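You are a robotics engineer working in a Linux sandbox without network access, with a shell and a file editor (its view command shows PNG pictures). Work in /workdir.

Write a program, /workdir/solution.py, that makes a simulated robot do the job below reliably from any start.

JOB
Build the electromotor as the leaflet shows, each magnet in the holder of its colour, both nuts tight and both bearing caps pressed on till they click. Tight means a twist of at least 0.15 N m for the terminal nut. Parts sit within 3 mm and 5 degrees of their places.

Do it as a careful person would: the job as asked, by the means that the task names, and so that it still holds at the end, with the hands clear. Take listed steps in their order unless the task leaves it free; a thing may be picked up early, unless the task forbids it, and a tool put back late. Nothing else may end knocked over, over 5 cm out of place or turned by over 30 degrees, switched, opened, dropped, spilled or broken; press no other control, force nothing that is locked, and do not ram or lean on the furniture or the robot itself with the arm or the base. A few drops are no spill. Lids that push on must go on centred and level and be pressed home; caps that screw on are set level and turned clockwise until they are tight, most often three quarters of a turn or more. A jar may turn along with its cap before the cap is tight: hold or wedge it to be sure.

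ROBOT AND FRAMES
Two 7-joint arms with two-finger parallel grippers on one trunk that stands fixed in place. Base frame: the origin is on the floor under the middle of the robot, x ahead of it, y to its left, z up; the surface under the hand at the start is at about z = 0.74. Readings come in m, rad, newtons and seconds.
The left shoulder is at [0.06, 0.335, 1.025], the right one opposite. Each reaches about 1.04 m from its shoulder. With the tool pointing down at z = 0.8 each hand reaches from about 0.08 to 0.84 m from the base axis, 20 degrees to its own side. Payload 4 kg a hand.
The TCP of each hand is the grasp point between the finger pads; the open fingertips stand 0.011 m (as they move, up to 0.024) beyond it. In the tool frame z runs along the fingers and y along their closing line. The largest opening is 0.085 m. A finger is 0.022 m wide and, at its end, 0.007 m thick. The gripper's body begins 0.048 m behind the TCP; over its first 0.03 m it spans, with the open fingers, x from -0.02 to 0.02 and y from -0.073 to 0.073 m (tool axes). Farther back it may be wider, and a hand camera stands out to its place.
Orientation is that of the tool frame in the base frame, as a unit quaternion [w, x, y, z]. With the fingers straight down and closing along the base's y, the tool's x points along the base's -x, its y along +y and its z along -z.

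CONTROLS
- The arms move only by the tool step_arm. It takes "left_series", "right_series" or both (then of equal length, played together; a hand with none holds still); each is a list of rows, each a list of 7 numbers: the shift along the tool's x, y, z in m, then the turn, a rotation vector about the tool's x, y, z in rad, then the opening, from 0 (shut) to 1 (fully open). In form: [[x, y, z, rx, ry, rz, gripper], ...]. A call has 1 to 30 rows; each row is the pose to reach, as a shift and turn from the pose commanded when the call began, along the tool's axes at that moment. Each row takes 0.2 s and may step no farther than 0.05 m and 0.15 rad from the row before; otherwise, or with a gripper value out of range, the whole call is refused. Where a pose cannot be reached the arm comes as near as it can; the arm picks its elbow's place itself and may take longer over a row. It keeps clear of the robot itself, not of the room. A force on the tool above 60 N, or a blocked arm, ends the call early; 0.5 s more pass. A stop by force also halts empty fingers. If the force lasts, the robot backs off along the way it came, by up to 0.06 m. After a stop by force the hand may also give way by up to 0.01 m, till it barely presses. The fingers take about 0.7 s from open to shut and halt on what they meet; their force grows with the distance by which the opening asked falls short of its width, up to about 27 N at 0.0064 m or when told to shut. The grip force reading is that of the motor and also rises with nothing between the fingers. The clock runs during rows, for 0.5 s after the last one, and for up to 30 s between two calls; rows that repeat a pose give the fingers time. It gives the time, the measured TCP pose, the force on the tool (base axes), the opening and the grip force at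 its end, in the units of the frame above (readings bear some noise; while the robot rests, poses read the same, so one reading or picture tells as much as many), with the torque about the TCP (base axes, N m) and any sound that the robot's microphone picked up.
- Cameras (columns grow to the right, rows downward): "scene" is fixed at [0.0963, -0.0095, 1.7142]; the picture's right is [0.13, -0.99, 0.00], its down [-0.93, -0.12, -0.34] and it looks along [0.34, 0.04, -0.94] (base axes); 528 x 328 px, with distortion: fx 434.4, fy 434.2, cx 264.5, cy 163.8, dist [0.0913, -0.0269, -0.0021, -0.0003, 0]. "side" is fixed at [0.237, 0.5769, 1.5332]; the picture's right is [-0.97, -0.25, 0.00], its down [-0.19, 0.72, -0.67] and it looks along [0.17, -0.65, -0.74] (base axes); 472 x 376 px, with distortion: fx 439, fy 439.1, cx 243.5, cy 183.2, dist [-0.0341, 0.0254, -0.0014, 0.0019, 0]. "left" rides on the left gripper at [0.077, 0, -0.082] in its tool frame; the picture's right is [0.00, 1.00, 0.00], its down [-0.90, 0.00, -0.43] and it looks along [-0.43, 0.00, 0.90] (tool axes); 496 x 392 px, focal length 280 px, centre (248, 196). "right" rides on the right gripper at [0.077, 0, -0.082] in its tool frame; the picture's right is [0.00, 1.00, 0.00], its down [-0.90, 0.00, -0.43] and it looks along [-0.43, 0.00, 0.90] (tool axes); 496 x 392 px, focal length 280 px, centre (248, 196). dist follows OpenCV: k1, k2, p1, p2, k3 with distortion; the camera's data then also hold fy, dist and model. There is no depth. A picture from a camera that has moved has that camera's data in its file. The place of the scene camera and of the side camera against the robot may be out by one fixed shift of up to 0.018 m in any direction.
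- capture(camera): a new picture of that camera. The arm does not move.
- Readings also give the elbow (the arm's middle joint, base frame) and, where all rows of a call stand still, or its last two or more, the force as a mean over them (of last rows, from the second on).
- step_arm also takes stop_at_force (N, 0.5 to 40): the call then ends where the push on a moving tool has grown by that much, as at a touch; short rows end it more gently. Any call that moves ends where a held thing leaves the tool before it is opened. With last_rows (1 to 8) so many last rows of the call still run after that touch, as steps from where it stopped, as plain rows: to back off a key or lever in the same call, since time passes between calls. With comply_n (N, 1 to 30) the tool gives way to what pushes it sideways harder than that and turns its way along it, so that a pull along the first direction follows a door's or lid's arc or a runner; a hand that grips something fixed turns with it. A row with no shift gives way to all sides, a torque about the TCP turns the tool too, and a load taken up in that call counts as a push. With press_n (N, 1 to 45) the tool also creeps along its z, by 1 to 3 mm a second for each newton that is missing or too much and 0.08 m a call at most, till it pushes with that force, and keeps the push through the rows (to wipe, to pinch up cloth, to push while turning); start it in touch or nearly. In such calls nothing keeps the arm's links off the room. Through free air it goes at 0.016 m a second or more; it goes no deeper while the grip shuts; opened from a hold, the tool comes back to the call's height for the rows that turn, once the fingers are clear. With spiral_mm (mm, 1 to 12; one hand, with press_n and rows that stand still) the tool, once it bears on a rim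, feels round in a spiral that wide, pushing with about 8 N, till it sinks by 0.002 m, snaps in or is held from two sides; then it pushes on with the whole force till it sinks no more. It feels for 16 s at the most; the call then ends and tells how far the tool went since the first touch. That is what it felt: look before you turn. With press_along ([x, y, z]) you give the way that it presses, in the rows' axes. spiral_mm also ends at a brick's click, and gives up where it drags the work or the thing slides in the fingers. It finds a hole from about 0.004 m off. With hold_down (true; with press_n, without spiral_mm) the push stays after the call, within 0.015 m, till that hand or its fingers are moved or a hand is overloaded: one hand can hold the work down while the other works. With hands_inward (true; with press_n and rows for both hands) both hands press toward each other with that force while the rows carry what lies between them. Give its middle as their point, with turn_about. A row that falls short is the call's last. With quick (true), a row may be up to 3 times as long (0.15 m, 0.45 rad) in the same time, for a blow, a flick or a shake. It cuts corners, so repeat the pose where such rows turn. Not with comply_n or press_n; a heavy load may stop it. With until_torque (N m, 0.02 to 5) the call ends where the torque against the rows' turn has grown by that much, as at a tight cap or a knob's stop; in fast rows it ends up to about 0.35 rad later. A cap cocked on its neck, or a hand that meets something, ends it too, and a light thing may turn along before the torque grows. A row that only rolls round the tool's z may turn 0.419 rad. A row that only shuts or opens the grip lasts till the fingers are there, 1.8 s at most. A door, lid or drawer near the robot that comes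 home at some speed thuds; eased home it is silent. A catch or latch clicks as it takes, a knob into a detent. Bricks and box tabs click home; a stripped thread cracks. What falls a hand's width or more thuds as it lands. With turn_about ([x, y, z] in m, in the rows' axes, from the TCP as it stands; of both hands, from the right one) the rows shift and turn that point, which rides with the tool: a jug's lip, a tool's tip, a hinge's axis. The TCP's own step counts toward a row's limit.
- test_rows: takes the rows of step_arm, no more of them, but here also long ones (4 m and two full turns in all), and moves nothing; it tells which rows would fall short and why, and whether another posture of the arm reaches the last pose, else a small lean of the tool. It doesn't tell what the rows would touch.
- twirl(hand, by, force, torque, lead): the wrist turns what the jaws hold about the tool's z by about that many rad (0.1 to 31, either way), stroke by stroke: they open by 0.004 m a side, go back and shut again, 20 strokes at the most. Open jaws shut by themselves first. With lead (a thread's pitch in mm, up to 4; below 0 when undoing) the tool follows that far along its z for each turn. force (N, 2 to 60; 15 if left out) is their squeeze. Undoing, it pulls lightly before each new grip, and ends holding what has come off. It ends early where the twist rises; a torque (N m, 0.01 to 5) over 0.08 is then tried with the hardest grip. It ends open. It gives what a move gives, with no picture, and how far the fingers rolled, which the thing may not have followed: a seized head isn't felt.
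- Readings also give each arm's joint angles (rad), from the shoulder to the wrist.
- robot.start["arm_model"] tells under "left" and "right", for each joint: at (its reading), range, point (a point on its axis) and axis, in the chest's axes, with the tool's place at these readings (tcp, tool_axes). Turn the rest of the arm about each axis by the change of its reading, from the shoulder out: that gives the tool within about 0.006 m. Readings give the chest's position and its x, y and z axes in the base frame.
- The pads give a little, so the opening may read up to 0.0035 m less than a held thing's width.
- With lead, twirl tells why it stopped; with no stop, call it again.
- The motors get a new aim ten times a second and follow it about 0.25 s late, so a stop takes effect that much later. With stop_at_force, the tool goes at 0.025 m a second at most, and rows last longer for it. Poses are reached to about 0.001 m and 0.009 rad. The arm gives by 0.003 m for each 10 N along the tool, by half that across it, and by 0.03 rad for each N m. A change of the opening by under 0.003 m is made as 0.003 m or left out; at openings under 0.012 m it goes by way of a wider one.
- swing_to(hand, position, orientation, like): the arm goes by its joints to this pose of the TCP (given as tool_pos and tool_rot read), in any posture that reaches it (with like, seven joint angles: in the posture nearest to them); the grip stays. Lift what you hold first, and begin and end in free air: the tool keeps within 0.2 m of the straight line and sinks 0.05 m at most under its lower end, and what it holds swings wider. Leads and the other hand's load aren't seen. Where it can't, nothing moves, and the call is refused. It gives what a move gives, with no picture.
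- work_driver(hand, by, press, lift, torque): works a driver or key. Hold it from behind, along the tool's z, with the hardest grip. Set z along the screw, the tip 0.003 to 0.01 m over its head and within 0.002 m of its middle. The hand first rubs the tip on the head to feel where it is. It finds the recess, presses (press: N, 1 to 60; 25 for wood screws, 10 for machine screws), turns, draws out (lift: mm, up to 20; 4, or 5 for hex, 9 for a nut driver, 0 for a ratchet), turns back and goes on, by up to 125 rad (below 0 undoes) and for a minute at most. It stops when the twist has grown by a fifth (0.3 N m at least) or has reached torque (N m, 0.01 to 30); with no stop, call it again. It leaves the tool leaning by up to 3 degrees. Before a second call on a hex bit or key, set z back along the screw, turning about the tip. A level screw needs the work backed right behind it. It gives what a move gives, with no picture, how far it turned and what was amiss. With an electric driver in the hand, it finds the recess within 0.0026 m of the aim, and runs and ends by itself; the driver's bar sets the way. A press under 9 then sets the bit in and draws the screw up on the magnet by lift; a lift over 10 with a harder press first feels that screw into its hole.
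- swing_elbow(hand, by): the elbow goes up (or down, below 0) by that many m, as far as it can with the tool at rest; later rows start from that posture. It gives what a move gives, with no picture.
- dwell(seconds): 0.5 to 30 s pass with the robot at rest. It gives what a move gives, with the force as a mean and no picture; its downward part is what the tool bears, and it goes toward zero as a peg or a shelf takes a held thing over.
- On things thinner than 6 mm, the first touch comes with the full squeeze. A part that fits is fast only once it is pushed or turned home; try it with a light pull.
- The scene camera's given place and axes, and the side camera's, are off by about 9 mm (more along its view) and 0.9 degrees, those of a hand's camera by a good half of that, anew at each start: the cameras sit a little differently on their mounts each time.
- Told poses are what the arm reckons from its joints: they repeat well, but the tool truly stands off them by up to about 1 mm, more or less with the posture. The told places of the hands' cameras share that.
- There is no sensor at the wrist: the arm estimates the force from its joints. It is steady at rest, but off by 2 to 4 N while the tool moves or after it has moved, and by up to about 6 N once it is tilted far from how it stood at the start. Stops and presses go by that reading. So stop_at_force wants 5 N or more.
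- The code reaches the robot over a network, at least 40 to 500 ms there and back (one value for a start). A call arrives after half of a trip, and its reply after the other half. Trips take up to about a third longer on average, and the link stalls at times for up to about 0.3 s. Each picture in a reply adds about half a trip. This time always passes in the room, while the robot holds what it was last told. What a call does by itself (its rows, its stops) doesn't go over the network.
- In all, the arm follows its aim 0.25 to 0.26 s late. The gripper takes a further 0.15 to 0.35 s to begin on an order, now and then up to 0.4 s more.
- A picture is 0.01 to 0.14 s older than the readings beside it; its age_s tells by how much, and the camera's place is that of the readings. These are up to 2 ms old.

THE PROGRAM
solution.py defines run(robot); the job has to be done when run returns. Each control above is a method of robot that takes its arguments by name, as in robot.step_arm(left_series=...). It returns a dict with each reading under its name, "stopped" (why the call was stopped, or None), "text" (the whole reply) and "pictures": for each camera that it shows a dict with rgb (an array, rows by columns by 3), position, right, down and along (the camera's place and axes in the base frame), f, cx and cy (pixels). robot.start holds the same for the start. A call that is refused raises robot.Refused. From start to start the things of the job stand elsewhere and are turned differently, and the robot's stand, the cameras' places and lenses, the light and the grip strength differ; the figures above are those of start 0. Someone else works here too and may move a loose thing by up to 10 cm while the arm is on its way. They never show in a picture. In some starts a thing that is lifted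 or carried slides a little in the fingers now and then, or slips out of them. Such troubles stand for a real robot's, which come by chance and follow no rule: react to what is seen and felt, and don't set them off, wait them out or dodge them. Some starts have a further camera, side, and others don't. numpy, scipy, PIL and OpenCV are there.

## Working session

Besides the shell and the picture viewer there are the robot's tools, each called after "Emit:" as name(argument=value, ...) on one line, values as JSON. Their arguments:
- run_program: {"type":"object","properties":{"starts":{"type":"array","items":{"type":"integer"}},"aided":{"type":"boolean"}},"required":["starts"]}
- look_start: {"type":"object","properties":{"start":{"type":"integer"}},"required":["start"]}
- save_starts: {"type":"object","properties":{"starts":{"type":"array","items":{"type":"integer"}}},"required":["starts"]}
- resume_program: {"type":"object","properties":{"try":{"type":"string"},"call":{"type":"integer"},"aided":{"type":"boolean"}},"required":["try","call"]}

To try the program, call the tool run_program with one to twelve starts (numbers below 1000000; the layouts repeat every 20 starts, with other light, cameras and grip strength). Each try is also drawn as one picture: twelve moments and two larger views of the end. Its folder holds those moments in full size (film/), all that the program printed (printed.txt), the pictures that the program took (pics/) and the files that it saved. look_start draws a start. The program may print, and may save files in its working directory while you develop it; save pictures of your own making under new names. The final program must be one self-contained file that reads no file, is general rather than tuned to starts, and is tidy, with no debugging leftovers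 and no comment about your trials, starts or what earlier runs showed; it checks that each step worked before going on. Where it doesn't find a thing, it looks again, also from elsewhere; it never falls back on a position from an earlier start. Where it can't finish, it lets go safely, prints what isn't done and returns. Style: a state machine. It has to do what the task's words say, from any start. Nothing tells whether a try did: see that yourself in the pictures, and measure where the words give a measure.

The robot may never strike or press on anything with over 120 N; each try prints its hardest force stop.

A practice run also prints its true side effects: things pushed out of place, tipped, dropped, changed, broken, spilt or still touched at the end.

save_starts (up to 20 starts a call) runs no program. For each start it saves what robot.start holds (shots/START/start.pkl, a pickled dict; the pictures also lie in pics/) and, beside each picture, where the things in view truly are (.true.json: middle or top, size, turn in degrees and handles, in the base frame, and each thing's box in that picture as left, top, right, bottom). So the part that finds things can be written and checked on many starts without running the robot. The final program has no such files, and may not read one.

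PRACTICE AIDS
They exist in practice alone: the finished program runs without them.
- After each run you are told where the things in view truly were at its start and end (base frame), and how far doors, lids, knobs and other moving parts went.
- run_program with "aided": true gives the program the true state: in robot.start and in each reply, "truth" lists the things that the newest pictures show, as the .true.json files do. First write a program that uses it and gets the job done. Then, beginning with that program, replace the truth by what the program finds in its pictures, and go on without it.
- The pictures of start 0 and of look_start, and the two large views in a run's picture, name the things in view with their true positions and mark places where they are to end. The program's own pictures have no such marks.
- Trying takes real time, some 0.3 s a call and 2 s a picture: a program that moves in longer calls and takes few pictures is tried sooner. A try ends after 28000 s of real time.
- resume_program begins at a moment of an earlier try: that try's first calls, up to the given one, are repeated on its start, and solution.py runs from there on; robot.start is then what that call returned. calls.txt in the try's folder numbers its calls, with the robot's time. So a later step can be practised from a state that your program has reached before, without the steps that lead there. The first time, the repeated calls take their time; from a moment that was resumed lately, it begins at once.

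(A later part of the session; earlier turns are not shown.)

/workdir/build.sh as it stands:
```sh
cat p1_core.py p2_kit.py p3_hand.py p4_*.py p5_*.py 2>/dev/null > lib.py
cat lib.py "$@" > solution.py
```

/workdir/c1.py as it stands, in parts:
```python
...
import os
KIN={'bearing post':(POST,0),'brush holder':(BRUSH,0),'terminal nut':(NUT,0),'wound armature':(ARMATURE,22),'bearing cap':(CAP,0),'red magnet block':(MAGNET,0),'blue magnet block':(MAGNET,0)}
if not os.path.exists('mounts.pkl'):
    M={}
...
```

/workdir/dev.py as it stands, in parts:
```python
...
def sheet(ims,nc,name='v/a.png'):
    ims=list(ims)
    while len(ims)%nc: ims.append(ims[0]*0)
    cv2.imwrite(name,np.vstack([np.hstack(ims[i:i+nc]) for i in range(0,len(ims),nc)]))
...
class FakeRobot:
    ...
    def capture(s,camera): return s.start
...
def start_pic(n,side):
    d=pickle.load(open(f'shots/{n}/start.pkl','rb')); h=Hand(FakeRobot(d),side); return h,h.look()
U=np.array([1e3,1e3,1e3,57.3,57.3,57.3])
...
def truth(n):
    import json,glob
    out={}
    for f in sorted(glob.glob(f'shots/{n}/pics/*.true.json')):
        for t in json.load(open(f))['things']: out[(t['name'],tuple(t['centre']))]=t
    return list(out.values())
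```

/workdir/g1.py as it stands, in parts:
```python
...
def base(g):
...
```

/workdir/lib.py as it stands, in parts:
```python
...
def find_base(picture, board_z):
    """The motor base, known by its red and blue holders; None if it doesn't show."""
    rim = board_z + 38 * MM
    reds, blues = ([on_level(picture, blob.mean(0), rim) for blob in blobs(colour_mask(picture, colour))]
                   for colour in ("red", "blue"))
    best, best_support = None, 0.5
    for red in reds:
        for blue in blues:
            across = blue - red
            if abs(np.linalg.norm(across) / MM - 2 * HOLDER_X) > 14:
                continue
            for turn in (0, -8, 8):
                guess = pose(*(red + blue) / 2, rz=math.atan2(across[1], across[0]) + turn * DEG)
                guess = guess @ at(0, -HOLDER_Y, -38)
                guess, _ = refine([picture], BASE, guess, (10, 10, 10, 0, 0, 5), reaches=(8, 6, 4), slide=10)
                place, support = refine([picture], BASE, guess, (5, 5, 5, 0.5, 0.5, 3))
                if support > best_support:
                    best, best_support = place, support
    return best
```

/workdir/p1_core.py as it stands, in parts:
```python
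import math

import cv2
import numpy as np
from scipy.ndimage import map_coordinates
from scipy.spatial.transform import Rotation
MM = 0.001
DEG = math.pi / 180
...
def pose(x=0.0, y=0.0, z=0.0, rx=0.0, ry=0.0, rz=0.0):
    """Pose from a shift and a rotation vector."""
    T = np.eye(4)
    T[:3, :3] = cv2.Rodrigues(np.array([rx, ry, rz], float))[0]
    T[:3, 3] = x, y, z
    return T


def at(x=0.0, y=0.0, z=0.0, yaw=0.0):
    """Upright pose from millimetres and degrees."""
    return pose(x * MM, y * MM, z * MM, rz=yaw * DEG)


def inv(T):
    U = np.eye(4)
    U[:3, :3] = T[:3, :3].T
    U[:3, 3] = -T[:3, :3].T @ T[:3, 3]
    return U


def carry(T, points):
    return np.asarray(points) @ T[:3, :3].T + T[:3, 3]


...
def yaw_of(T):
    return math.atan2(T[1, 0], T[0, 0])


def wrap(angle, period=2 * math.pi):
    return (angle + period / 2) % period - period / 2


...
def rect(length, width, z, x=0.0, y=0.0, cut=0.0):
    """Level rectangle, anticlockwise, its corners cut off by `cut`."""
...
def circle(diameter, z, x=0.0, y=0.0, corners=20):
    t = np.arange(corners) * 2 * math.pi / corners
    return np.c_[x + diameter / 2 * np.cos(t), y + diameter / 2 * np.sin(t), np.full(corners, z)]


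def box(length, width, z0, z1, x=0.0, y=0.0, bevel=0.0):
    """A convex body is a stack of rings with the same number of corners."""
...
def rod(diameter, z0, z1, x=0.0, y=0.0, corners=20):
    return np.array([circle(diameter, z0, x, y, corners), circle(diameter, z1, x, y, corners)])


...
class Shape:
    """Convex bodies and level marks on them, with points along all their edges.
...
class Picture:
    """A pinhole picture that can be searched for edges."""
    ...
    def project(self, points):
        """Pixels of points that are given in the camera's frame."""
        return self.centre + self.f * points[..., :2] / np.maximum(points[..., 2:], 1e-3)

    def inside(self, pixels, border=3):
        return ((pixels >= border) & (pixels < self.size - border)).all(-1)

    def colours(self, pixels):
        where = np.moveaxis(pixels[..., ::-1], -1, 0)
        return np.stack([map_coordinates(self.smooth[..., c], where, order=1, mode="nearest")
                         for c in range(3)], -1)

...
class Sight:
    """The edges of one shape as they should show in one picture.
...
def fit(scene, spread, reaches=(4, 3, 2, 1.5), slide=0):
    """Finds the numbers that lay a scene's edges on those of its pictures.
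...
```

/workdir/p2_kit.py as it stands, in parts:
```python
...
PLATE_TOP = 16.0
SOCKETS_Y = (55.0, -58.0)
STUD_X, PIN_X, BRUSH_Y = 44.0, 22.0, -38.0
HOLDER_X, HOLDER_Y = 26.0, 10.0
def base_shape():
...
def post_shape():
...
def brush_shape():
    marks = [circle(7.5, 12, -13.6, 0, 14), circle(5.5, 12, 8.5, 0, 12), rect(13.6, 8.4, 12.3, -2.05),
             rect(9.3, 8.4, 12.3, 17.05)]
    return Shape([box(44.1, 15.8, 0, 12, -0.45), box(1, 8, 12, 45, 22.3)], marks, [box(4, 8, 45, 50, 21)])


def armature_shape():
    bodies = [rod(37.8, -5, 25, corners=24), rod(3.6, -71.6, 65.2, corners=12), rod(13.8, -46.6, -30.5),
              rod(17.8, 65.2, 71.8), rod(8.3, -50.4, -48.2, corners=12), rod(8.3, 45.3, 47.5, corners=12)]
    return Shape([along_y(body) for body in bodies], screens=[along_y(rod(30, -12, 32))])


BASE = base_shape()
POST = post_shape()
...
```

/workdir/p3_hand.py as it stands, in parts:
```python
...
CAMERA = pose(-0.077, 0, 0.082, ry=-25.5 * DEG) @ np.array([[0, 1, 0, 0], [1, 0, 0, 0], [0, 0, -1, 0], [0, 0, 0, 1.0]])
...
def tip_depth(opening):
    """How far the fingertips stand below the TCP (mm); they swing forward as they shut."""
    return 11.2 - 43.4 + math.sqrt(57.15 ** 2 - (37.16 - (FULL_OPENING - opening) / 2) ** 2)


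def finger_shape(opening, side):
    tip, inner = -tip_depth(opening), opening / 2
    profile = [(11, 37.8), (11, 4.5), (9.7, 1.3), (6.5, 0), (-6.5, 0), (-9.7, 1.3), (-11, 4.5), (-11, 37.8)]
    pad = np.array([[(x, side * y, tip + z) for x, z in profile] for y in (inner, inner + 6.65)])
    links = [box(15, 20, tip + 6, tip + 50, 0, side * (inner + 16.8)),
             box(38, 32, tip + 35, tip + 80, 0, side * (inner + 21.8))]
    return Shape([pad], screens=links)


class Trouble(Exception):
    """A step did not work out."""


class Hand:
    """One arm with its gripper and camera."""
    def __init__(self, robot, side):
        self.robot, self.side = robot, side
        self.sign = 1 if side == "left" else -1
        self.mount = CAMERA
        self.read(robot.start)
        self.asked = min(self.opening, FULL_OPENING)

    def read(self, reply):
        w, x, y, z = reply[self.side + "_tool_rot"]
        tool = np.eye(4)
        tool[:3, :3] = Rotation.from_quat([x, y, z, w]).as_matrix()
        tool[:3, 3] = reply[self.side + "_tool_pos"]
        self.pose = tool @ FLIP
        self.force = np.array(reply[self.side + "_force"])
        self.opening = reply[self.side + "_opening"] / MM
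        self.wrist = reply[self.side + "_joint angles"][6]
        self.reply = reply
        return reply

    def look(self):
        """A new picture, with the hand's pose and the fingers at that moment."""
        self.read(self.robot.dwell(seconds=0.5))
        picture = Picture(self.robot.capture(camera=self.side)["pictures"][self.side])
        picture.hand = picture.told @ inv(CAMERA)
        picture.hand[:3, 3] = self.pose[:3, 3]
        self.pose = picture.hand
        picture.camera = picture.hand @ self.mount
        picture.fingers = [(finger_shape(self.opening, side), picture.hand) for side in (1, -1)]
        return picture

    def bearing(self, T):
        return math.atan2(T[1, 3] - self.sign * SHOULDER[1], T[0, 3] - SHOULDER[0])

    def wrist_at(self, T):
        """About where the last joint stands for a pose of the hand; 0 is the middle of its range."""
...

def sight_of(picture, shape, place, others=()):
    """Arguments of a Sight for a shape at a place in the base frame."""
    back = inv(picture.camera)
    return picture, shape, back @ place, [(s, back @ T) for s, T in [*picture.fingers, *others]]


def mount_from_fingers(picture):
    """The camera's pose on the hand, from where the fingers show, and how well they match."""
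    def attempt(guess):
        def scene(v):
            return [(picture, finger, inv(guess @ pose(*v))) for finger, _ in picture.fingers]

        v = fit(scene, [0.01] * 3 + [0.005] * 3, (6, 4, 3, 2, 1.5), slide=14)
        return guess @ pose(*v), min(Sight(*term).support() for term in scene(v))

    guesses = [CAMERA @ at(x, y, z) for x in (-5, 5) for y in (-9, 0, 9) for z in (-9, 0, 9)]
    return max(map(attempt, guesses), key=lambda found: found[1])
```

View /workdir/v/a.png

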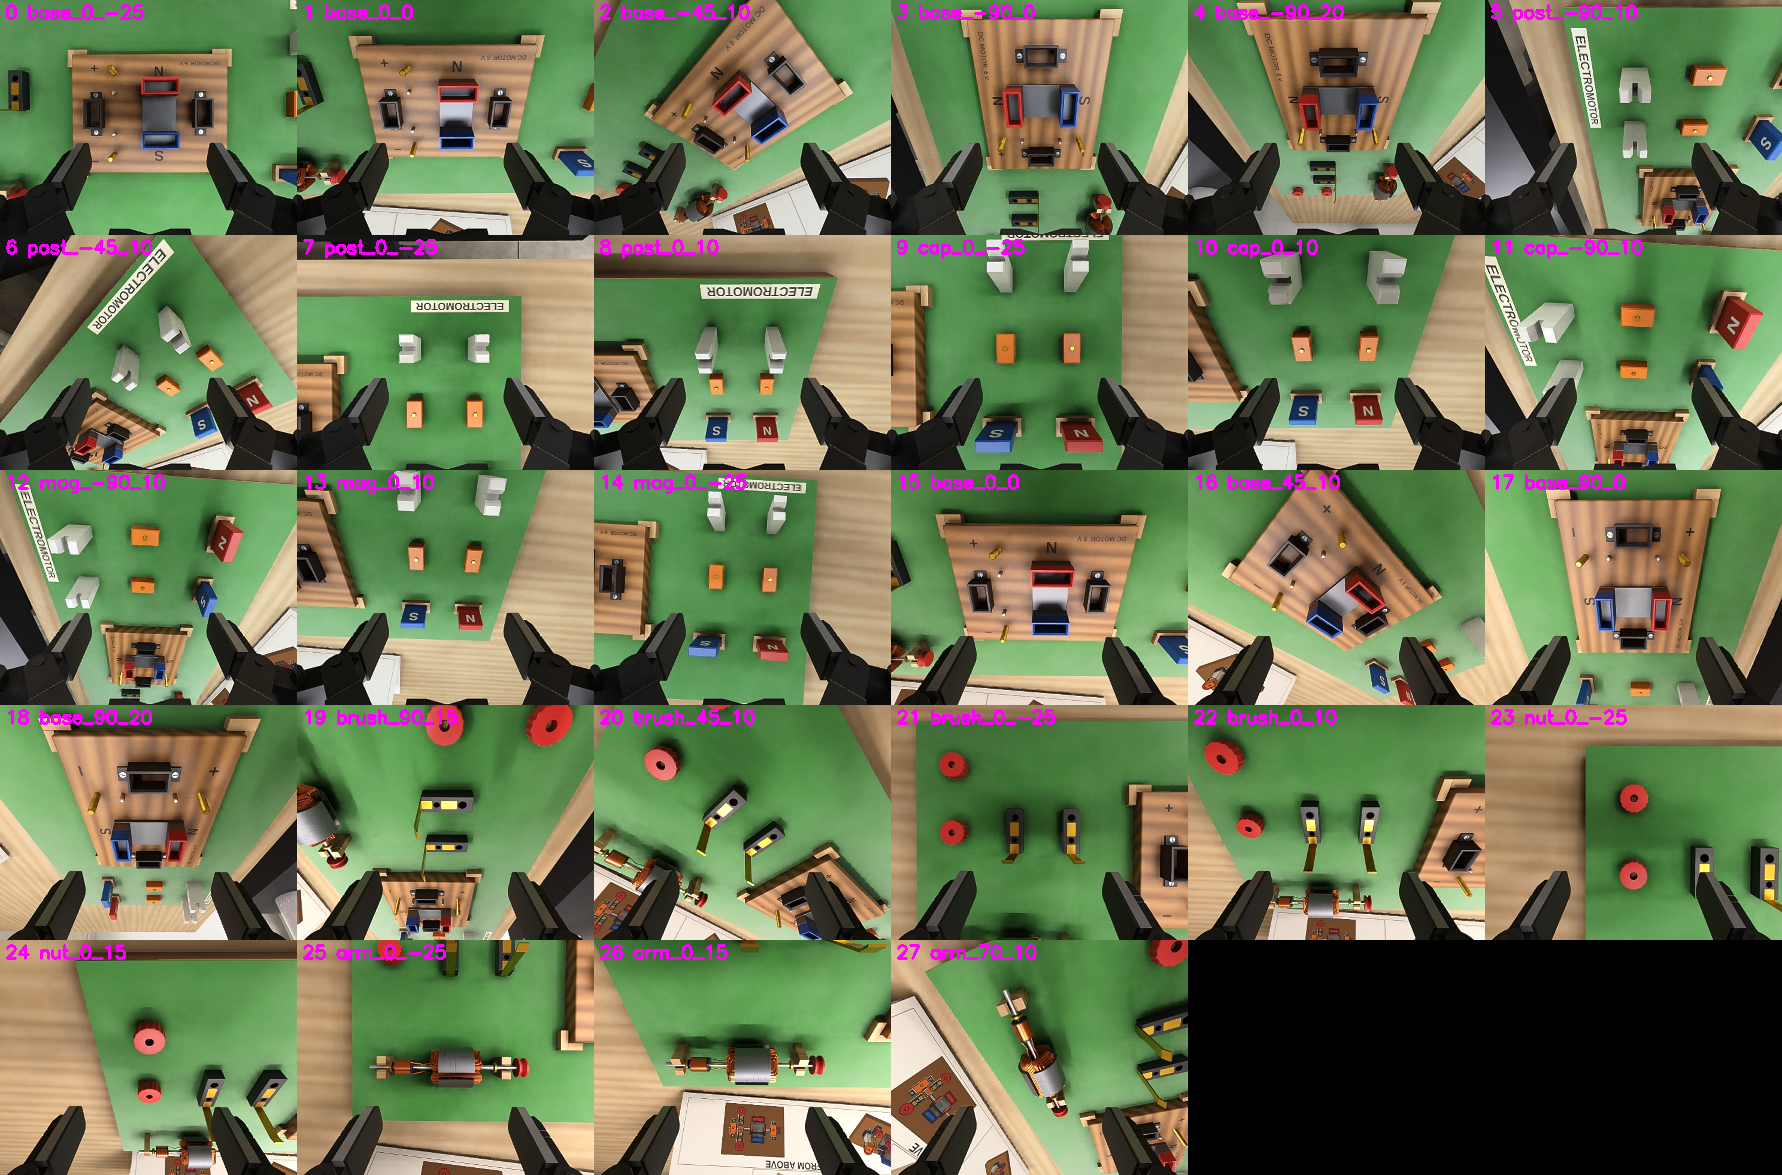

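```bash
cd /workdir && python3 - <<'EOF'
s=open('p2_kit.py').read()
s=s[:s.index('BASE = base_shape()')]+'''def standing(shape, *turns):
    """The poses in which a shape rests on a level top, its middle over the origin."""
    poses = [pose(rx=rx * DEG, ry=ry * DEG) for rx, ry in turns]
    return [pose(*-carry(T, shape.middle)[:2], -carry(T, shape.cloud)[:, 2].min()) @ T for T in poses]


class Kind:
    """A sort of part.

    `tints` are its colours. `rests` lists how it may lie, upright first, and `twin` is the least
    turn in degrees that leaves the upright part as it was. `holds` lists grips from above: the
    fingertips' place on the part and the width between them. `lead` is the height over its seat
    at which it first meets something.
    """

    def __init__(self, name, shape, tints, rests, twin, holds, lead, stand=None):
        self.name, self.shape, self.tints, self.rests = name, shape, tints, standing(shape, (0, 0), *rests)
        self.twin, self.holds, self.lead, self.stand = twin, holds, lead, stand


BASE = base_shape()
CORNER_BLOCKS = Shape(screens=[box(26, 26, 0, 14, x, y) for x in (-60, 60) for y in (-80, 80)])
MAGNET_SHAPE = Shape([box(10, 30, 0, 40, bevel=0.6)])

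POST = Kind("bearing post", post_shape(), ["white"], [(90, 0), (0, 90), (180, 0)], 180,
            [(at(0, 0, 22), 12), (at(0, 0, 22, 90), 24)], 14)
BRUSH = Kind("brush holder", brush_shape(), ["black", "gold"], [(90, 0), (-90, 0), (0, 90), (0, 221)], 360,
             [(at(-6, 0, 3), 16)], 22)
NUT = Kind("terminal nut", Shape([rod(23.2, 0.4, 14.2, corners=32)], [circle(6.5, 14.2, corners=14)]),
           ["red"], [(90, 0)], 30, [(at(0, 0, 7), 23.4)], 10, Shape(screens=[rod(4, 0, 10)]))
ARMATURE = Kind("armature", armature_shape(), ["white", "black", "gold", "red", "wood"], [], 360,
                [(at(0, 10, -6, 90), 38)], 18, Shape(screens=[box(20, 8, -22, 4, 0, y) for y in (-58, 55)]))
CAP = Kind("bearing cap", Shape([box(29.2, 17, 0, 12, bevel=0.6), rod(4.4, 12, 14, corners=12)]),
           ["gold"], [(90, 0), (0, 90), (180, 0)], 180, [(at(0, 0, 3, 90), 29), (at(0, 0, 6), 17)], 5)
RED_MAGNET, BLUE_MAGNET = (
    Kind(colour + " magnet", MAGNET_SHAPE, [colour], [(90, 0), (0, 90)], 180,
         [(at(x, 0, 23), 30) for x in (-6, 6)], 12, Shape(screens=[box(17, 37, 0, 6)]))
    for colour in ("red", "blue"))
KINDS = POST, BRUSH, NUT, ARMATURE, CAP, RED_MAGNET, BLUE_MAGNET

# The leaflet's steps in their order: a part and its seat on the base.
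STEPS = [*((POST, at(0, y, PLATE_TOP)) for y in SOCKETS_Y[::-1]),
         (BRUSH, at(-30.45, BRUSH_Y, PLATE_TOP)), (BRUSH, at(30.45, BRUSH_Y, PLATE_TOP, 180)),
         *((NUT, at(x, BRUSH_Y, 28)) for x in (-STUD_X, STUD_X)),
         (ARMATURE, at(0, 0, 54)),
         *((CAP, at(0, y, 60)) for y in SOCKETS_Y[::-1]),
         (RED_MAGNET, at(-HOLDER_X, HOLDER_Y, 30)), (BLUE_MAGNET, at(HOLDER_X, HOLDER_Y, 30))]
'''
open('p2_kit.py','w').write(s)

s=open('p3_hand.py').read()
old=s[s.index('def finger_shape'):s.index('class Trouble')]
new='''@functools.lru_cache(maxsize=64)
def finger_shapes(opening):
    """The two fingers; their links count as screens."""
    tip, inner = -tip_depth(opening), opening / 2
    profile = [(11, 37.8), (11, 4.5), (9.7, 1.3), (6.5, 0), (-6.5, 0), (-9.7, 1.3), (-11, 4.5), (-11, 37.8)]

    def finger(side):
        pad = np.array([[(x, side * y, tip + z) for x, z in profile] for y in (inner, inner + 6.65)])
        back = np.array([rect(15, thick, tip + z, 0, side * (inner + 6.7 + thick / 2))
                         for z, thick in ((3, 2), (10, 6.3), (38, 6.3))])
        links = np.array([rect(28, 29, tip + 37, 0, side * (inner + 15.5)), rect(40, 62 + 0.3 * inner - 6, 80, 0,
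                                                                                 side * (34 + 0.15 * inner))])
        return Shape([pad], screens=[back, links])

    return finger(1), finger(-1)


WRIST = Shape(screens=[box(40, 80, 44, 96), rod(78, 96, 260, corners=10), box(26, 40, 79, 126, 44),
                       box(44, 36, 79, 126, -81), box(50, 90, 122, 185, -58)])


def hand_shapes(opening):
    return [*finger_shapes(round(float(opening), 1)), WRIST]


'''
s=s.replace(old,new)
old=s[s.index('    def look(self):'):s.index('    def bearing')]
new='''    def look(self):
        """A new picture, with the camera's and the hand's poses at that moment."""
        return self.frame(self.robot.capture(camera=self.side))

    def frame(self, reply):
        picture = Picture(reply["pictures"][self.side])
        picture.hand = picture.told @ inv(CAMERA)
        self.offsets.append(self.pose[:3, 3] - picture.hand[:3, 3])
        picture.hand[:3, 3] += np.median(self.offsets[-9:], 0)
        self.pose = picture.hand
        picture.camera = picture.hand @ self.mount
        picture.fingers = [(finger, picture.hand) for finger in hand_shapes(self.opening)[:2]]
        return picture

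'''
s=s.replace(old,new).replace('''        self.mount = CAMERA
''','''        self.mount = CAMERA
        self.offsets, self.sounds = [], []
''').replace('''        self.reply = reply
''','''        self.reply = reply
        self.sounds += [line for line in reply["text"].splitlines() if line.startswith("heard")]
''')
open('p3_hand.py','w').write(s)
s=open('p1_core.py').read()
open('p1_core.py','w').write(s.replace('import math\n','import functools\nimport math\n',1))
EOF
cat > p4_see.py <<'EOF'


# ---------------------------------------------------------------- finding things

BOARD_GREEN = np.array([92.0, 150.0, 82.0])


def tints_of(picture):
    """Masks of the picture's colours, balanced on the green of the board."""
    r, g, b = np.moveaxis(picture.smooth + 8, 2, 0)
    board = picture.smooth[(g > 1.2 * r) & (g > 1.2 * b)]
    gains = BOARD_GREEN / np.median(board, 0) if len(board) > 2000 else 1.0
    r, g, b = np.moveaxis(picture.smooth * gains + 8, 2, 0)
    u, v = np.log(r / g), np.log(g / b)
    tints = {"green": (v - u > 0.52) & (u < -0.17) & (v > 0.15),
             "blue": (u + v < -0.25) & (v < 0.05),
             "red": (u > 0.48) & (v < 0.5 * u)}
    rest = ~(tints["green"] | tints["blue"] | tints["red"])
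    tints["gold"] = rest & (v > 0.42) & (u + v > 0.5)
    tints["black"] = rest & ~tints["gold"] & (np.where(u + v < 0.25, 135, 75) > g)
    tints["white"] = rest & (u + v < 0.22) & (g > 95)
    tints["wood"] = rest & ~(tints["gold"] | tints["black"] | tints["white"])
    return tints


def blobs(mask, least=25):
    """The connected patches of a mask with their holes filled, each as an array of pixels."""
    mask = cv2.morphologyEx(mask.astype(np.uint8), cv2.MORPH_CLOSE, np.ones((3, 3), np.uint8))
    count, labels, stats, _ = cv2.connectedComponentsWithStats(mask)
    return [np.argwhere(binary_fill_holes(labels[y:y + h, x:x + w] == k))[:, ::-1] + (x, y)
            for k, (x, y, w, h, area) in enumerate(stats) if k and area >= least]


def on_level(picture, pixels, z):
    """Where the rays through these pixels meet the height z."""
    flat = (np.asarray(pixels) - picture.centre) / picture.f
    rays = np.concatenate([flat, np.ones_like(flat[..., :1])], -1) @ picture.camera[:3, :3].T
    return picture.camera[:3, 3] + rays * (z - picture.camera[2, 3]) / np.minimum(rays[..., 2:], -1e-3)


def silhouette(picture, things, corner=(0, 0), size=None):
    """Mask of where shapes at their places show, in the whole picture or in a window of it."""
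    mask = np.zeros((picture.size if size is None else size)[::-1], np.uint8)
    for shape, place in things:
        seen = inv(picture.camera) @ place
        for corners in shape.corners:
            points = carry(seen, corners)
            if points[:, 2].max() > 0.01:
                pixels = np.clip(picture.project(points) - corner, -2000, 2000)
                cv2.fillConvexPoly(mask, cv2.convexHull(np.rint(16 * pixels).astype(np.int32)), 1, shift=4)
    return mask > 0


def sight_of(picture, shape, place, others=()):
    """Arguments of a Sight for a shape at a place in the base frame."""
    back = inv(picture.camera)
    return picture, shape, back @ place, [(s, back @ T) for s, T in [*picture.fingers, *others]]


def refine(pictures, shape, place, spread, others=(), reaches=(4, 3, 2, 1.5), slide=0, axes=None):
    """A shape's place fitted to pictures, and the share of its edges that they confirm.

    `spread` is how far the place may be off: x, y, z in mm, then three turns in degrees. They
    count from the shape's middle, along the axes of the pose `axes` (of the base frame if None).
    """
    pivot = np.eye(4) if axes is None else axes.copy()
    pivot[:3, 3] = carry(place, shape.middle)
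    rest = inv(pivot) @ place

    def scene(v):
        return [sight_of(picture, shape, pivot @ pose(*v) @ rest, others) for picture in pictures]

    v = fit(scene, np.multiply(spread, [MM] * 3 + [DEG] * 3), reaches, slide)
    return pivot @ pose(*v) @ rest, float(np.mean([Sight(*term).support() for term in scene(v)]))


def find_base(picture, board_z):
    """The motor base, known by its red and blue holders; None if it doesn't show."""
    rim = board_z + 38 * MM
    tints = tints_of(picture)
    reds, blues = ([on_level(picture, blob.mean(0), rim) for blob in blobs(tints[colour])]
                   for colour in ("red", "blue"))
    best, best_support = None, 0.5
    for red in reds:
        for blue in blues:
            across = blue - red
            if abs(np.linalg.norm(across) / MM - 2 * HOLDER_X) > 14:
                continue
            for turn in (0, -8, 8):
                guess = pose(*(red + blue) / 2, rz=math.atan2(across[1], across[0]) + turn * DEG)
                guess = guess @ at(0, -HOLDER_Y, -38)
                guess, _ = refine([picture], BASE, guess, (10, 10, 10, 0, 0, 5), reaches=(8, 6, 4), slide=10)
                place, support = refine([picture], BASE, guess, (5, 5, 5, 0, 0, 3))
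                if support > best_support:
                    best, best_support = place, support
    return best


class Part:
    """A part as it was seen; `rest` tells which way up it lies (0 for upright)."""

    def __init__(self, kind, place, rest=0, score=1.0):
        self.kind, self.place, self.rest, self.score = kind, place, rest, score
        self.middle = carry(place, kind.shape.middle)
        self.solid = kind.shape, place


def match_blob(picture, blob, kind, floor, others):
    """The part of a kind, lying at the height `floor`, that best explains a blob; or None."""
    shape, centre = kind.shape, blob.mean(0)
    corner = blob.min(0) - 12
    size = blob.max(0) + 12 - corner
    target = np.zeros(size[::-1], bool)
    target[tuple((blob - corner).T[::-1])] = True
    reach = picture.f * shape.radius / np.linalg.norm(on_level(picture, centre, floor) - picture.camera[:3, 3])
    if not 0.5 < np.linalg.norm(blob - centre, axis=1).max() / reach < 2.2:
        return None

    def overlap(place):
        mask = silhouette(picture, [(shape, place)], corner, size)
        return (mask & target).sum() / (mask | target).sum(), mask

    guesses = []
    for rest, lying in enumerate(kind.rests):
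        height = floor + carry(lying, shape.middle)[2]
        spot = on_level(picture, centre, height)
        for yaw in range(0, 360 if rest else kind.twin, 15):
            place = pose(*spot[:2], floor, rz=yaw * DEG) @ lying
            mask = overlap(place)[1]
            if mask.any():
                place = pose(*spot - on_level(picture, np.argwhere(mask).mean(0)[::-1] + corner, height)) @ place
                guesses.append((overlap(place)[0], rest, place))
    best = None
    for share, rest, place in sorted(guesses, key=lambda guess: -guess[0])[:6]:
        if share > 0.45:
            place, support = refine([picture], shape, place, (2, 2, 0, 0, 0, 8), others, (3, 2, 1.5))
            score = support * overlap(place)[0]
            if score > (best.score if best else 0.3):
                best = Part(kind, place, rest, score)
    return best


def find_parts(picture, kinds, floor, known):
    """The parts that show whole in a picture, apart from the known things."""
    tints = tints_of(picture)
    free = ~silhouette(picture, [*picture.fingers, *known])
    found = []
    for kind in kinds:
        for blob in blobs(free & np.any([tints[tint] for tint in kind.tints], 0), 40):
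            if picture.inside(blob, 1).all():
                found.append(match_blob(picture, blob, kind, floor, known))
    parts = []
    for part in sorted(filter(None, found), key=lambda part: -part.score):
        if all(np.linalg.norm(part.middle - other.middle) > 10 * MM for other in parts):
            parts.append(part)
    return parts
EOF
sed -i 's/from scipy.ndimage import map_coordinates/from scipy.ndimage import binary_fill_holes, map_coordinates/' p1_core.py
python3 - <<'EOF'
s=open('/workdir/p3_hand.py').read()
s=s[:s.index('def sight_of')]+s[s.index('def mount_from_fingers'):]
open('/workdir/p3_hand.py','w').write(s)
s=open('/workdir/dev.py').read()
s=s.replace("h=Hand(FakeRobot(d),side); return","d.setdefault('text',''); h=Hand(FakeRobot(d),side); return")
open('/workdir/dev.py','w').write(s)
EOF
sh build.sh && cat > t3.py <<'EOF'
from dev import *
import time
M=pickle.load(open('mounts.pkl','rb'))
NAME={'bearing post':POST,'brush holder':BRUSH,'terminal nut':NUT,'wound armature':ARMATURE,'bearing cap':CAP,'red magnet block':RED_MAGNET,'blue magnet block':BLUE_MAGNET}
ims=[]; sc={}
COL=dict(green=(0,110,0),blue=(255,0,0),red=(0,0,255),gold=(0,200,255),black=(40,40,40),white=(255,255,255),wood=(120,160,190))
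for n in range(20):
    for side in ('left','right'):
        h,p=start_pic(n,side); p.camera=p.hand@M[n,side]; T=truth(n)
        B=at(*np.array([t for t in T if t['name']=='motor base'][0]['centre'][:2])*1e3,765)
        fb=find_base(p,.765)
        t0=time.time(); F=find_parts(p,KINDS,.765,[(BASE,B),(CORNER_BLOCKS,B)]); dt=time.time()-t0
        msg=[]; used=set()
        for t in T:
            if t['name'] in NAME:
                k=NAME[t['name']]; pl=at(*np.array(t['centre'][:2])*1e3,787 if k is ARMATURE else 765)
                vis=p.inside(p.project(carry(inv(p.camera)@pl,k.shape.cloud)),4).all()
                m=[f for f in F if np.linalg.norm(f.middle[:2]-t['centre'][:2])<.012 and f.kind is k]
                if m:
                    used.add(id(m[0])); f=m[0]; sc.setdefault(k.name,[]).append(f.score); dy=wrap(yaw_of(f.place)/DEG,k.twin)
                    if f.rest or (abs(dy)>8 and k is not NUT): msg.append(f'POSE {k.name} rest {f.rest} yaw {dy:.0f} s {f.score:.2f}')
                elif vis: msg.append('MISS '+k.name)
        msg+=[f'EXTRA {f.kind.name} {f.rest} {(f.middle-B[:3,3])*1e3} {f.score:.2f}' for f in F if id(f) not in used]
        print(n,side,'base' if fb is not None else '-',len(F),f'{dt:.1f}s',msg)
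        if msg and len(ims)<12:
            im=np.zeros_like(p.rgb)
            for k,m in tints_of(p).items(): im[m]=COL[k]
            cv2.putText(im,f'{n} {side}',(5,380),0,.6,(255,0,255),2); ims.append(im[:])
for k,v in sc.items(): print(k,np.percentile(v,[0,10,50,100]))
if ims: sheet(ims,4)
EOF
python3 t3.py
```

```text
0 left base 13 0.9s ['POSE bearing cap rest 3 yaw 1 s 0.95', 'EXTRA bearing cap 0 [  95.43 -196.84    7.  ] 0.56', 'EXTRA terminal nut 1 [586.07  -4.25  11.6 ] 0.40', 'EXTRA terminal nut 1 [  92.13 -149.03   11.6 ] 0.37', 'EXTRA brush holder 3 [ -7.3  168.03  22.75] 0.35', 'EXTRA terminal nut 1 [259.05  16.33  11.6 ] 0.34', 'EXTRA brush holder 0 [-12.05 236.83  25.  ] 0.31']
0 right - 8 0.8s ['EXTRA terminal nut 1 [262.16  34.85  11.6 ] 0.50', 'EXTRA terminal nut 1 [ 455.02 -144.72   11.6 ] 0.48', 'EXTRA bearing post 0 [  89.93 -197.63   24.  ] 0.34', 'EXTRA brush holder 4 [  89.56 -208.81    6.57] 0.31']
1 left base 12 0.9s ['POSE bearing cap rest 3 yaw -2 s 0.83', 'EXTRA red magnet 1 [291.98 107.37  15.  ] 0.38', 'EXTRA terminal nut 1 [ 75.92 238.96  11.6 ] 0.37', 'EXTRA bearing cap 1 [296.69  73.95   8.5 ] 0.35', 'EXTRA brush holder 3 [ -7.76 236.91  22.75] 0.35', 'EXTRA terminal nut 1 [  94.23 -153.8    11.6 ] 0.34', 'EXTRA brush holder 0 [ -9.97 169.28  25.  ] 0.32']
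1 right base 9 0.9s ['POSE terminal nut rest 1 yaw -1 s 0.39', 'EXTRA bearing cap 1 [ -19.24 -203.73    8.5 ] 0.37', 'EXTRA bearing cap 1 [286.41 141.29   8.5 ] 0.34', 'EXTRA bearing cap 0 [267.29  81.37   7.  ] 0.32', 'EXTRA red magnet 0 [ -94.57 -265.55   20.  ] 0.30']
2 left base 12 0.9s ['POSE bearing post rest 3 yaw 3 s 0.68', 'POSE bearing post rest 3 yaw -6 s 0.74', 'EXTRA terminal nut 1 [405.36 -16.53  11.6 ] 0.42', 'EXTRA red magnet 1 [274.1  189.13  15.  ] 0.41', 'EXTRA terminal nut 1 [ 79.03 245.26  11.6 ] 0.40', 'EXTRA brush holder 3 [ -7.63 173.27  22.75] 0.36', 'EXTRA terminal nut 1 [  95.3  -154.33   11.6 ] 0.30', 'EXTRA brush holder 3 [ -4.91 231.09  22.75] 0.30']
2 right base 8 0.9s ['EXTRA bearing cap 1 [ -19.77 -203.51    8.5 ] 0.45', 'EXTRA bearing cap 1 [ -18.32 -147.94    8.5 ] 0.36', 'EXTRA brush holder 4 [  93.16 -190.41    6.57] 0.35']
3 left base 8 0.8s ['POSE bearing cap rest 3 yaw -0 s 0.88', 'EXTRA terminal nut 1 [376.39  30.2   11.6 ] 0.49', 'EXTRA red magnet 1 [274.72 225.13  15.  ] 0.40', 'EXTRA brush holder 0 [443.41 291.69  25.  ] 0.34', 'EXTRA brush holder 0 [-10.71 234.62  25.  ] 0.31']
3 right - 2 0.5s []
4 left base 10 0.8s ['POSE bearing post rest 3 yaw -0 s 0.81', 'POSE bearing cap rest 3 yaw 1 s 0.83', 'EXTRA brush holder 3 [ -5.78 172.87  22.75] 0.41', 'EXTRA terminal nut 1 [ 79.32 239.27  11.6 ] 0.40', 'EXTRA terminal nut 1 [233.56  49.02  11.6 ] 0.35', 'EXTRA brush holder 0 [ -8.54 235.41  25.  ] 0.32']
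4 right base 11 1.0s ['POSE terminal nut rest 1 yaw -13 s 0.32', 'POSE terminal nut rest 1 yaw -13 s 0.41', 'EXTRA brush holder 0 [  89.47 -196.68   25.  ] 0.50', 'EXTRA terminal nut 1 [396.57 -57.    11.6 ] 0.42', 'EXTRA bearing cap 1 [ -10.67 -144.96    8.5 ] 0.37', 'EXTRA brush holder 4 [208.19  86.14   6.57] 0.34', 'EXTRA red magnet 0 [ -96.62 -263.1    20.  ] 0.33', 'EXTRA bearing cap 1 [ -19.25 -202.08    8.5 ] 0.32']
5 left base 14 1.2s ['EXTRA bearing post 2 [543.72 -40.81  12.  ] 0.50', 'EXTRA terminal nut 1 [351.96  49.32  11.6 ] 0.48', 'EXTRA red magnet 1 [226.39 228.81  15.  ] 0.45', 'EXTRA terminal nut 1 [  94.87 -149.36   11.6 ] 0.45', 'EXTRA terminal nut 1 [ 75.49 243.51  11.6 ] 0.39', 'EXTRA terminal nut 1 [419.56 -34.68  11.6 ] 0.39', 'EXTRA brush holder 0 [ -8.47 171.33  25.  ] 0.32', 'EXTRA brush holder 0 [381.17 309.18  25.  ] 0.31']
5 right base 4 0.7s []
6 left base 12 1.2s ['EXTRA brush holder 2 [ -25.36 -220.81    7.9 ] 0.56', 'EXTRA bearing cap 1 [  96.63 -192.29    8.5 ] 0.52', 'EXTRA red magnet 1 [216.35 160.32  15.  ] 0.35', 'EXTRA terminal nut 1 [  94.64 -146.92   11.6 ] 0.30', 'EXTRA terminal nut 1 [513.22 265.61  11.6 ] 0.30']
6 right - 4 0.5s ['EXTRA terminal nut 1 [344.2  100.09  11.6 ] 0.52', 'EXTRA terminal nut 1 [557.8   22.64  11.6 ] 0.51']
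7 left base 11 1.1s ['POSE blue magnet rest 0 yaw 9 s 0.66', 'EXTRA terminal nut 1 [252.59 168.03  11.6 ] 0.54', 'EXTRA bearing cap 3 [  96.3 -195.6    7. ] 0.54', 'EXTRA bearing post 3 [ 256.83 -122.96   24.  ] 0.41', 'EXTRA terminal nut 1 [ 78.35 243.96  11.6 ] 0.38']
7 right base 10 0.9s ['EXTRA bearing cap 1 [ -17.76 -149.08    8.5 ] 0.39', 'EXTRA red magnet 0 [ -28.57 -265.25   20.  ] 0.34', 'EXTRA brush holder 4 [  94.13 -190.37    6.57] 0.31', 'EXTRA bearing cap 2 [  -6.03 -204.48   14.6 ] 0.31', 'EXTRA bearing post 0 [  94.21 -201.02   24.  ] 0.30']
8 left base 5 0.6s ['POSE bearing cap rest 3 yaw 1 s 0.83', 'EXTRA brush holder 0 [434.12  37.28  25.  ] 0.33']
8 right base 12 1.2s ['POSE terminal nut rest 1 yaw -9 s 0.39', 'EXTRA terminal nut 1 [398.59 -91.89  11.6 ] 0.46', 'EXTRA bearing cap 2 [  -9.83 -150.44   14.6 ] 0.40', 'EXTRA terminal nut 1 [ 279.17 -190.64   11.6 ] 0.39', 'EXTRA terminal nut 1 [ 474.57 -153.04   11.6 ] 0.38', 'EXTRA brush holder 4 [243.28  68.04   6.57] 0.33', 'EXTRA brush holder 0 [  92.04 -200.74   25.  ] 0.31', 'EXTRA bearing cap 1 [  90.6  -256.94    8.5 ] 0.31']
9 left base 12 1.1s ['POSE bearing post rest 3 yaw 0 s 0.81', 'EXTRA bearing cap 3 [  97.69 -197.53    7.  ] 0.52', 'EXTRA terminal nut 1 [243.6  190.69  11.6 ] 0.46', 'EXTRA terminal nut 1 [ 77.12 239.84  11.6 ] 0.42', 'EXTRA terminal nut 1 [387.44   1.84  11.6 ] 0.39', 'EXTRA brush holder 3 [ -0.35 166.84  22.75] 0.36']
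9 right base 8 0.8s ['EXTRA bearing cap 2 [  93.24 -218.89   14.6 ] 0.42', 'EXTRA bearing post 3 [  89.53 -200.49   24.  ] 0.35', 'EXTRA bearing cap 2 [  -6.87 -205.73   14.6 ] 0.32']
10 left base 14 1.1s ['POSE red magnet rest 0 yaw -9 s 0.65', 'MISS brush holder', 'POSE bearing cap rest 3 yaw 1 s 0.90', 'EXTRA bearing cap 1 [  99.82 -195.78    8.5 ] 0.47', 'EXTRA brush holder 3 [ -6.03 172.91  22.75] 0.45', 'EXTRA terminal nut 1 [ 428.26 -124.03   11.6 ] 0.42', 'EXTRA brush holder 2 [ -24.77 -166.81    7.9 ] 0.42', 'EXTRA terminal nut 1 [ 77.98 239.82  11.6 ] 0.37', 'EXTRA terminal nut 1 [234.29  81.98  11.6 ] 0.35', 'EXTRA brush holder 0 [-12.88 234.98  25.  ] 0.33', 'EXTRA brush holder 1 [387.88 132.96   7.9 ] 0.32']
10 right base 12 1.2s ['POSE bearing cap rest 3 yaw -0 s 0.94', 'POSE terminal nut rest 1 yaw 13 s 0.47', 'POSE terminal nut rest 1 yaw 6 s 0.46', 'EXTRA brush holder 1 [ 111.09 -202.48    7.9 ] 0.57', 'EXTRA bearing cap 1 [236.03  40.96   8.5 ] 0.36', 'EXTRA bearing cap 1 [  91.55 -260.44    8.5 ] 0.35', 'EXTRA bearing cap 1 [ -11.48 -208.24    8.5 ] 0.35', 'EXTRA red magnet 0 [ -94.61 -263.35   20.  ] 0.32']
11 left base 9 0.8s ['POSE bearing cap rest 3 yaw -1 s 0.84', 'EXTRA terminal nut 1 [248.74  70.62  11.6 ] 0.39', 'EXTRA brush holder 0 [ -8.47 169.29  25.  ] 0.38', 'EXTRA brush holder 0 [ -8.42 234.2   25.  ] 0.37', 'EXTRA terminal nut 0 [573.31  62.64   6.9 ] 0.37', 'EXTRA brush holder 0 [392.13  86.81  25.  ] 0.32']
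11 right base 9 1.1s ['POSE terminal nut rest 1 yaw 13 s 0.40', 'EXTRA terminal nut 1 [257.04  89.08  11.6 ] 0.49', 'EXTRA terminal nut 1 [389.43 -53.85  11.6 ] 0.47', 'EXTRA bearing cap 1 [ -18.79 -149.98    8.5 ] 0.47', 'EXTRA terminal nut 1 [ 468.1  -117.46   11.6 ] 0.37', 'EXTRA bearing cap 1 [  93.25 -260.66    8.5 ] 0.36']
12 left base 9 0.9s ['POSE bearing post rest 3 yaw -0 s 0.83', 'EXTRA terminal nut 0 [546.73  42.58   6.9 ] 0.42', 'EXTRA terminal nut 1 [239.43  59.51  11.6 ] 0.38', 'EXTRA brush holder 0 [-13.96 169.34  25.  ] 0.35']
12 right base 11 1.2s ['MISS terminal nut', 'POSE terminal nut rest 1 yaw 1 s 0.46', 'EXTRA terminal nut 1 [251.89  75.77  11.6 ] 0.54', 'EXTRA bearing cap 2 [ -89.6  -260.64   14.6 ] 0.43', 'EXTRA bearing cap 2 [ -27.16 -150.02   14.6 ] 0.41', 'EXTRA terminal nut 1 [388.93 -67.26  11.6 ] 0.41', 'EXTRA terminal nut 1 [ 466.08 -127.84   11.6 ] 0.38', 'EXTRA bearing cap 2 [  -4.53 -150.46   14.6 ] 0.35', 'EXTRA bearing cap 2 [  -5.41 -206.69   14.6 ] 0.32']
13 left base 8 0.7s ['EXTRA terminal nut 1 [ 74.6  243.17  11.6 ] 0.36', 'EXTRA brush holder 2 [232.31  19.22   7.9 ] 0.32']
13 right base 14 1.4s ['POSE bearing cap rest 3 yaw -1 s 0.88', 'MISS terminal nut', 'POSE terminal nut rest 1 yaw -0 s 0.45', 'EXTRA bearing cap 1 [ -17.51 -205.85    8.5 ] 0.48', 'EXTRA bearing cap 1 [ -16.13 -148.42    8.5 ] 0.44', 'EXTRA terminal nut 1 [383.   -85.06  11.6 ] 0.44', 'EXTRA terminal nut 1 [ 460.63 -146.8    11.6 ] 0.43', 'EXTRA bearing cap 2 [ -90.2  -263.68   14.6 ] 0.43', 'EXTRA bearing cap 1 [  94.87 -256.95    8.5 ] 0.36', 'EXTRA brush holder 0 [  96.37 -201.24   25.  ] 0.34', 'EXTRA bearing cap 1 [  98.94 -180.61    8.5 ] 0.31']
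14 left base 7 0.8s ['POSE red magnet rest 0 yaw -10 s 0.38', 'POSE bearing cap rest 3 yaw -0 s 0.88', 'EXTRA terminal nut 1 [259.68 226.11  11.6 ] 0.44']
14 right base 12 1.2s ['POSE bearing cap rest 3 yaw 1 s 0.89', 'POSE terminal nut rest 1 yaw -14 s 0.37', 'POSE terminal nut rest 1 yaw 0 s 0.42', 'EXTRA terminal nut 1 [256.89 242.53  11.6 ] 0.55', 'EXTRA brush holder 4 [255.93 -21.63   6.57] 0.39', 'EXTRA brush holder 4 [  91.11 -210.69    6.57] 0.35', 'EXTRA bearing cap 0 [234.57 187.08   7.  ] 0.33', 'EXTRA bearing cap 1 [ -13.73 -203.43    8.5 ] 0.33']
15 left base 7 0.6s ['EXTRA brush holder 0 [-10.82 170.05  25.  ] 0.30']
15 right base 10 1.1s ['EXTRA bearing cap 1 [ -22.83 -204.83    8.5 ] 0.39', 'EXTRA bearing cap 1 [ -22.96 -150.04    8.5 ] 0.37', 'EXTRA terminal nut 1 [385.03 -82.53  11.6 ] 0.32', 'EXTRA terminal nut 1 [ 540.47 -250.81   11.6 ] 0.32', 'EXTRA brush holder 4 [ 217.88 -152.5     6.57] 0.30']
16 left base 7 0.8s ['EXTRA terminal nut 1 [313.34 131.78  11.6 ] 0.46', 'EXTRA bearing cap 1 [307.79  95.62   8.5 ] 0.35', 'EXTRA brush holder 0 [ -9.02 169.93  25.  ] 0.30']
16 right base 3 0.7s ['EXTRA red magnet 0 [ -20.78 -262.18   20.  ] 0.30']
17 left base 14 1.2s ['POSE bearing cap rest 3 yaw -1 s 0.57', 'EXTRA bearing cap 1 [  97.61 -192.55    8.5 ] 0.51', 'EXTRA terminal nut 1 [450.69 -73.7   11.6 ] 0.48', 'EXTRA red magnet 1 [294.27 206.63  15.  ] 0.43', 'EXTRA brush holder 3 [ -3.49 167.61  22.75] 0.42', 'EXTRA terminal nut 1 [393.02  16.55  11.6 ] 0.40', 'EXTRA brush holder 0 [479.57 261.16  25.  ] 0.36', 'EXTRA terminal nut 1 [  96.88 -150.58   11.6 ] 0.33']
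17 right base 6 0.9s ['MISS terminal nut', 'POSE terminal nut rest 1 yaw 12 s 0.44', 'EXTRA bearing cap 2 [ -92.51 -265.28   14.6 ] 0.45', 'EXTRA bearing cap 1 [  89.86 -262.26    8.5 ] 0.36']
18 left base 10 1.0s ['POSE bearing cap rest 3 yaw 1 s 0.82', 'EXTRA terminal nut 1 [560.89  17.4   11.6 ] 0.38', 'EXTRA terminal nut 1 [  95.43 -153.11   11.6 ] 0.38', 'EXTRA terminal nut 1 [234.55  12.86  11.6 ] 0.37', 'EXTRA brush holder 0 [ -8.45 169.18  25.  ] 0.31']
18 right base 9 1.1s ['EXTRA terminal nut 1 [235.93  32.87  11.6 ] 0.49', 'EXTRA terminal nut 1 [373.8  -95.68  11.6 ] 0.43', 'EXTRA bearing cap 2 [ -10.7  -203.24   14.6 ] 0.32', 'EXTRA red magnet 0 [ -27.25 -268.12   20.  ] 0.31']
19 left base 10 0.8s ['EXTRA terminal nut 0 [572.16  23.02   6.9 ] 0.48', 'EXTRA bearing cap 1 [218.19  58.08   8.5 ] 0.41', 'EXTRA brush holder 0 [ -6.91 235.56  25.  ] 0.39', 'EXTRA brush holder 0 [ -6.36 170.1   25.  ] 0.37', 'EXTRA brush holder 1 [360.69  58.74   7.9 ] 0.37', 'EXTRA brush holder 3 [210.29  38.39  22.75] 0.30']
19 right base 10 1.0s ['MISS terminal nut', 'POSE terminal nut rest 1 yaw -1 s 0.49', 'EXTRA brush holder 1 [ 105.61 -200.93    7.9 ] 0.46', 'EXTRA bearing cap 1 [ -12.91 -147.73    8.5 ] 0.38', 'EXTRA bearing cap 3 [ -95.41 -265.72    7.  ] 0.38', 'EXTRA bearing cap 1 [ -20.05 -204.72    8.5 ] 0.37', 'EXTRA red magnet 0 [ -32.31 -263.84   20.  ] 0.32', 'EXTRA red magnet 0 [ -96.33 -264.67   20.  ] 0.32']
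bearing post [0.68 0.74 0.82 0.97]
red magnet [0.38 0.5  0.61 0.78]
blue magnet [0.58 0.65 0.71 0.82]
brush holder [0.52 0.57 0.71 0.84]
bearing cap [0.55 0.66 0.8  0.95]
armature [0.41 0.44 0.55 0.63]
terminal nut [0.32 0.39 0.72 0.88]
```

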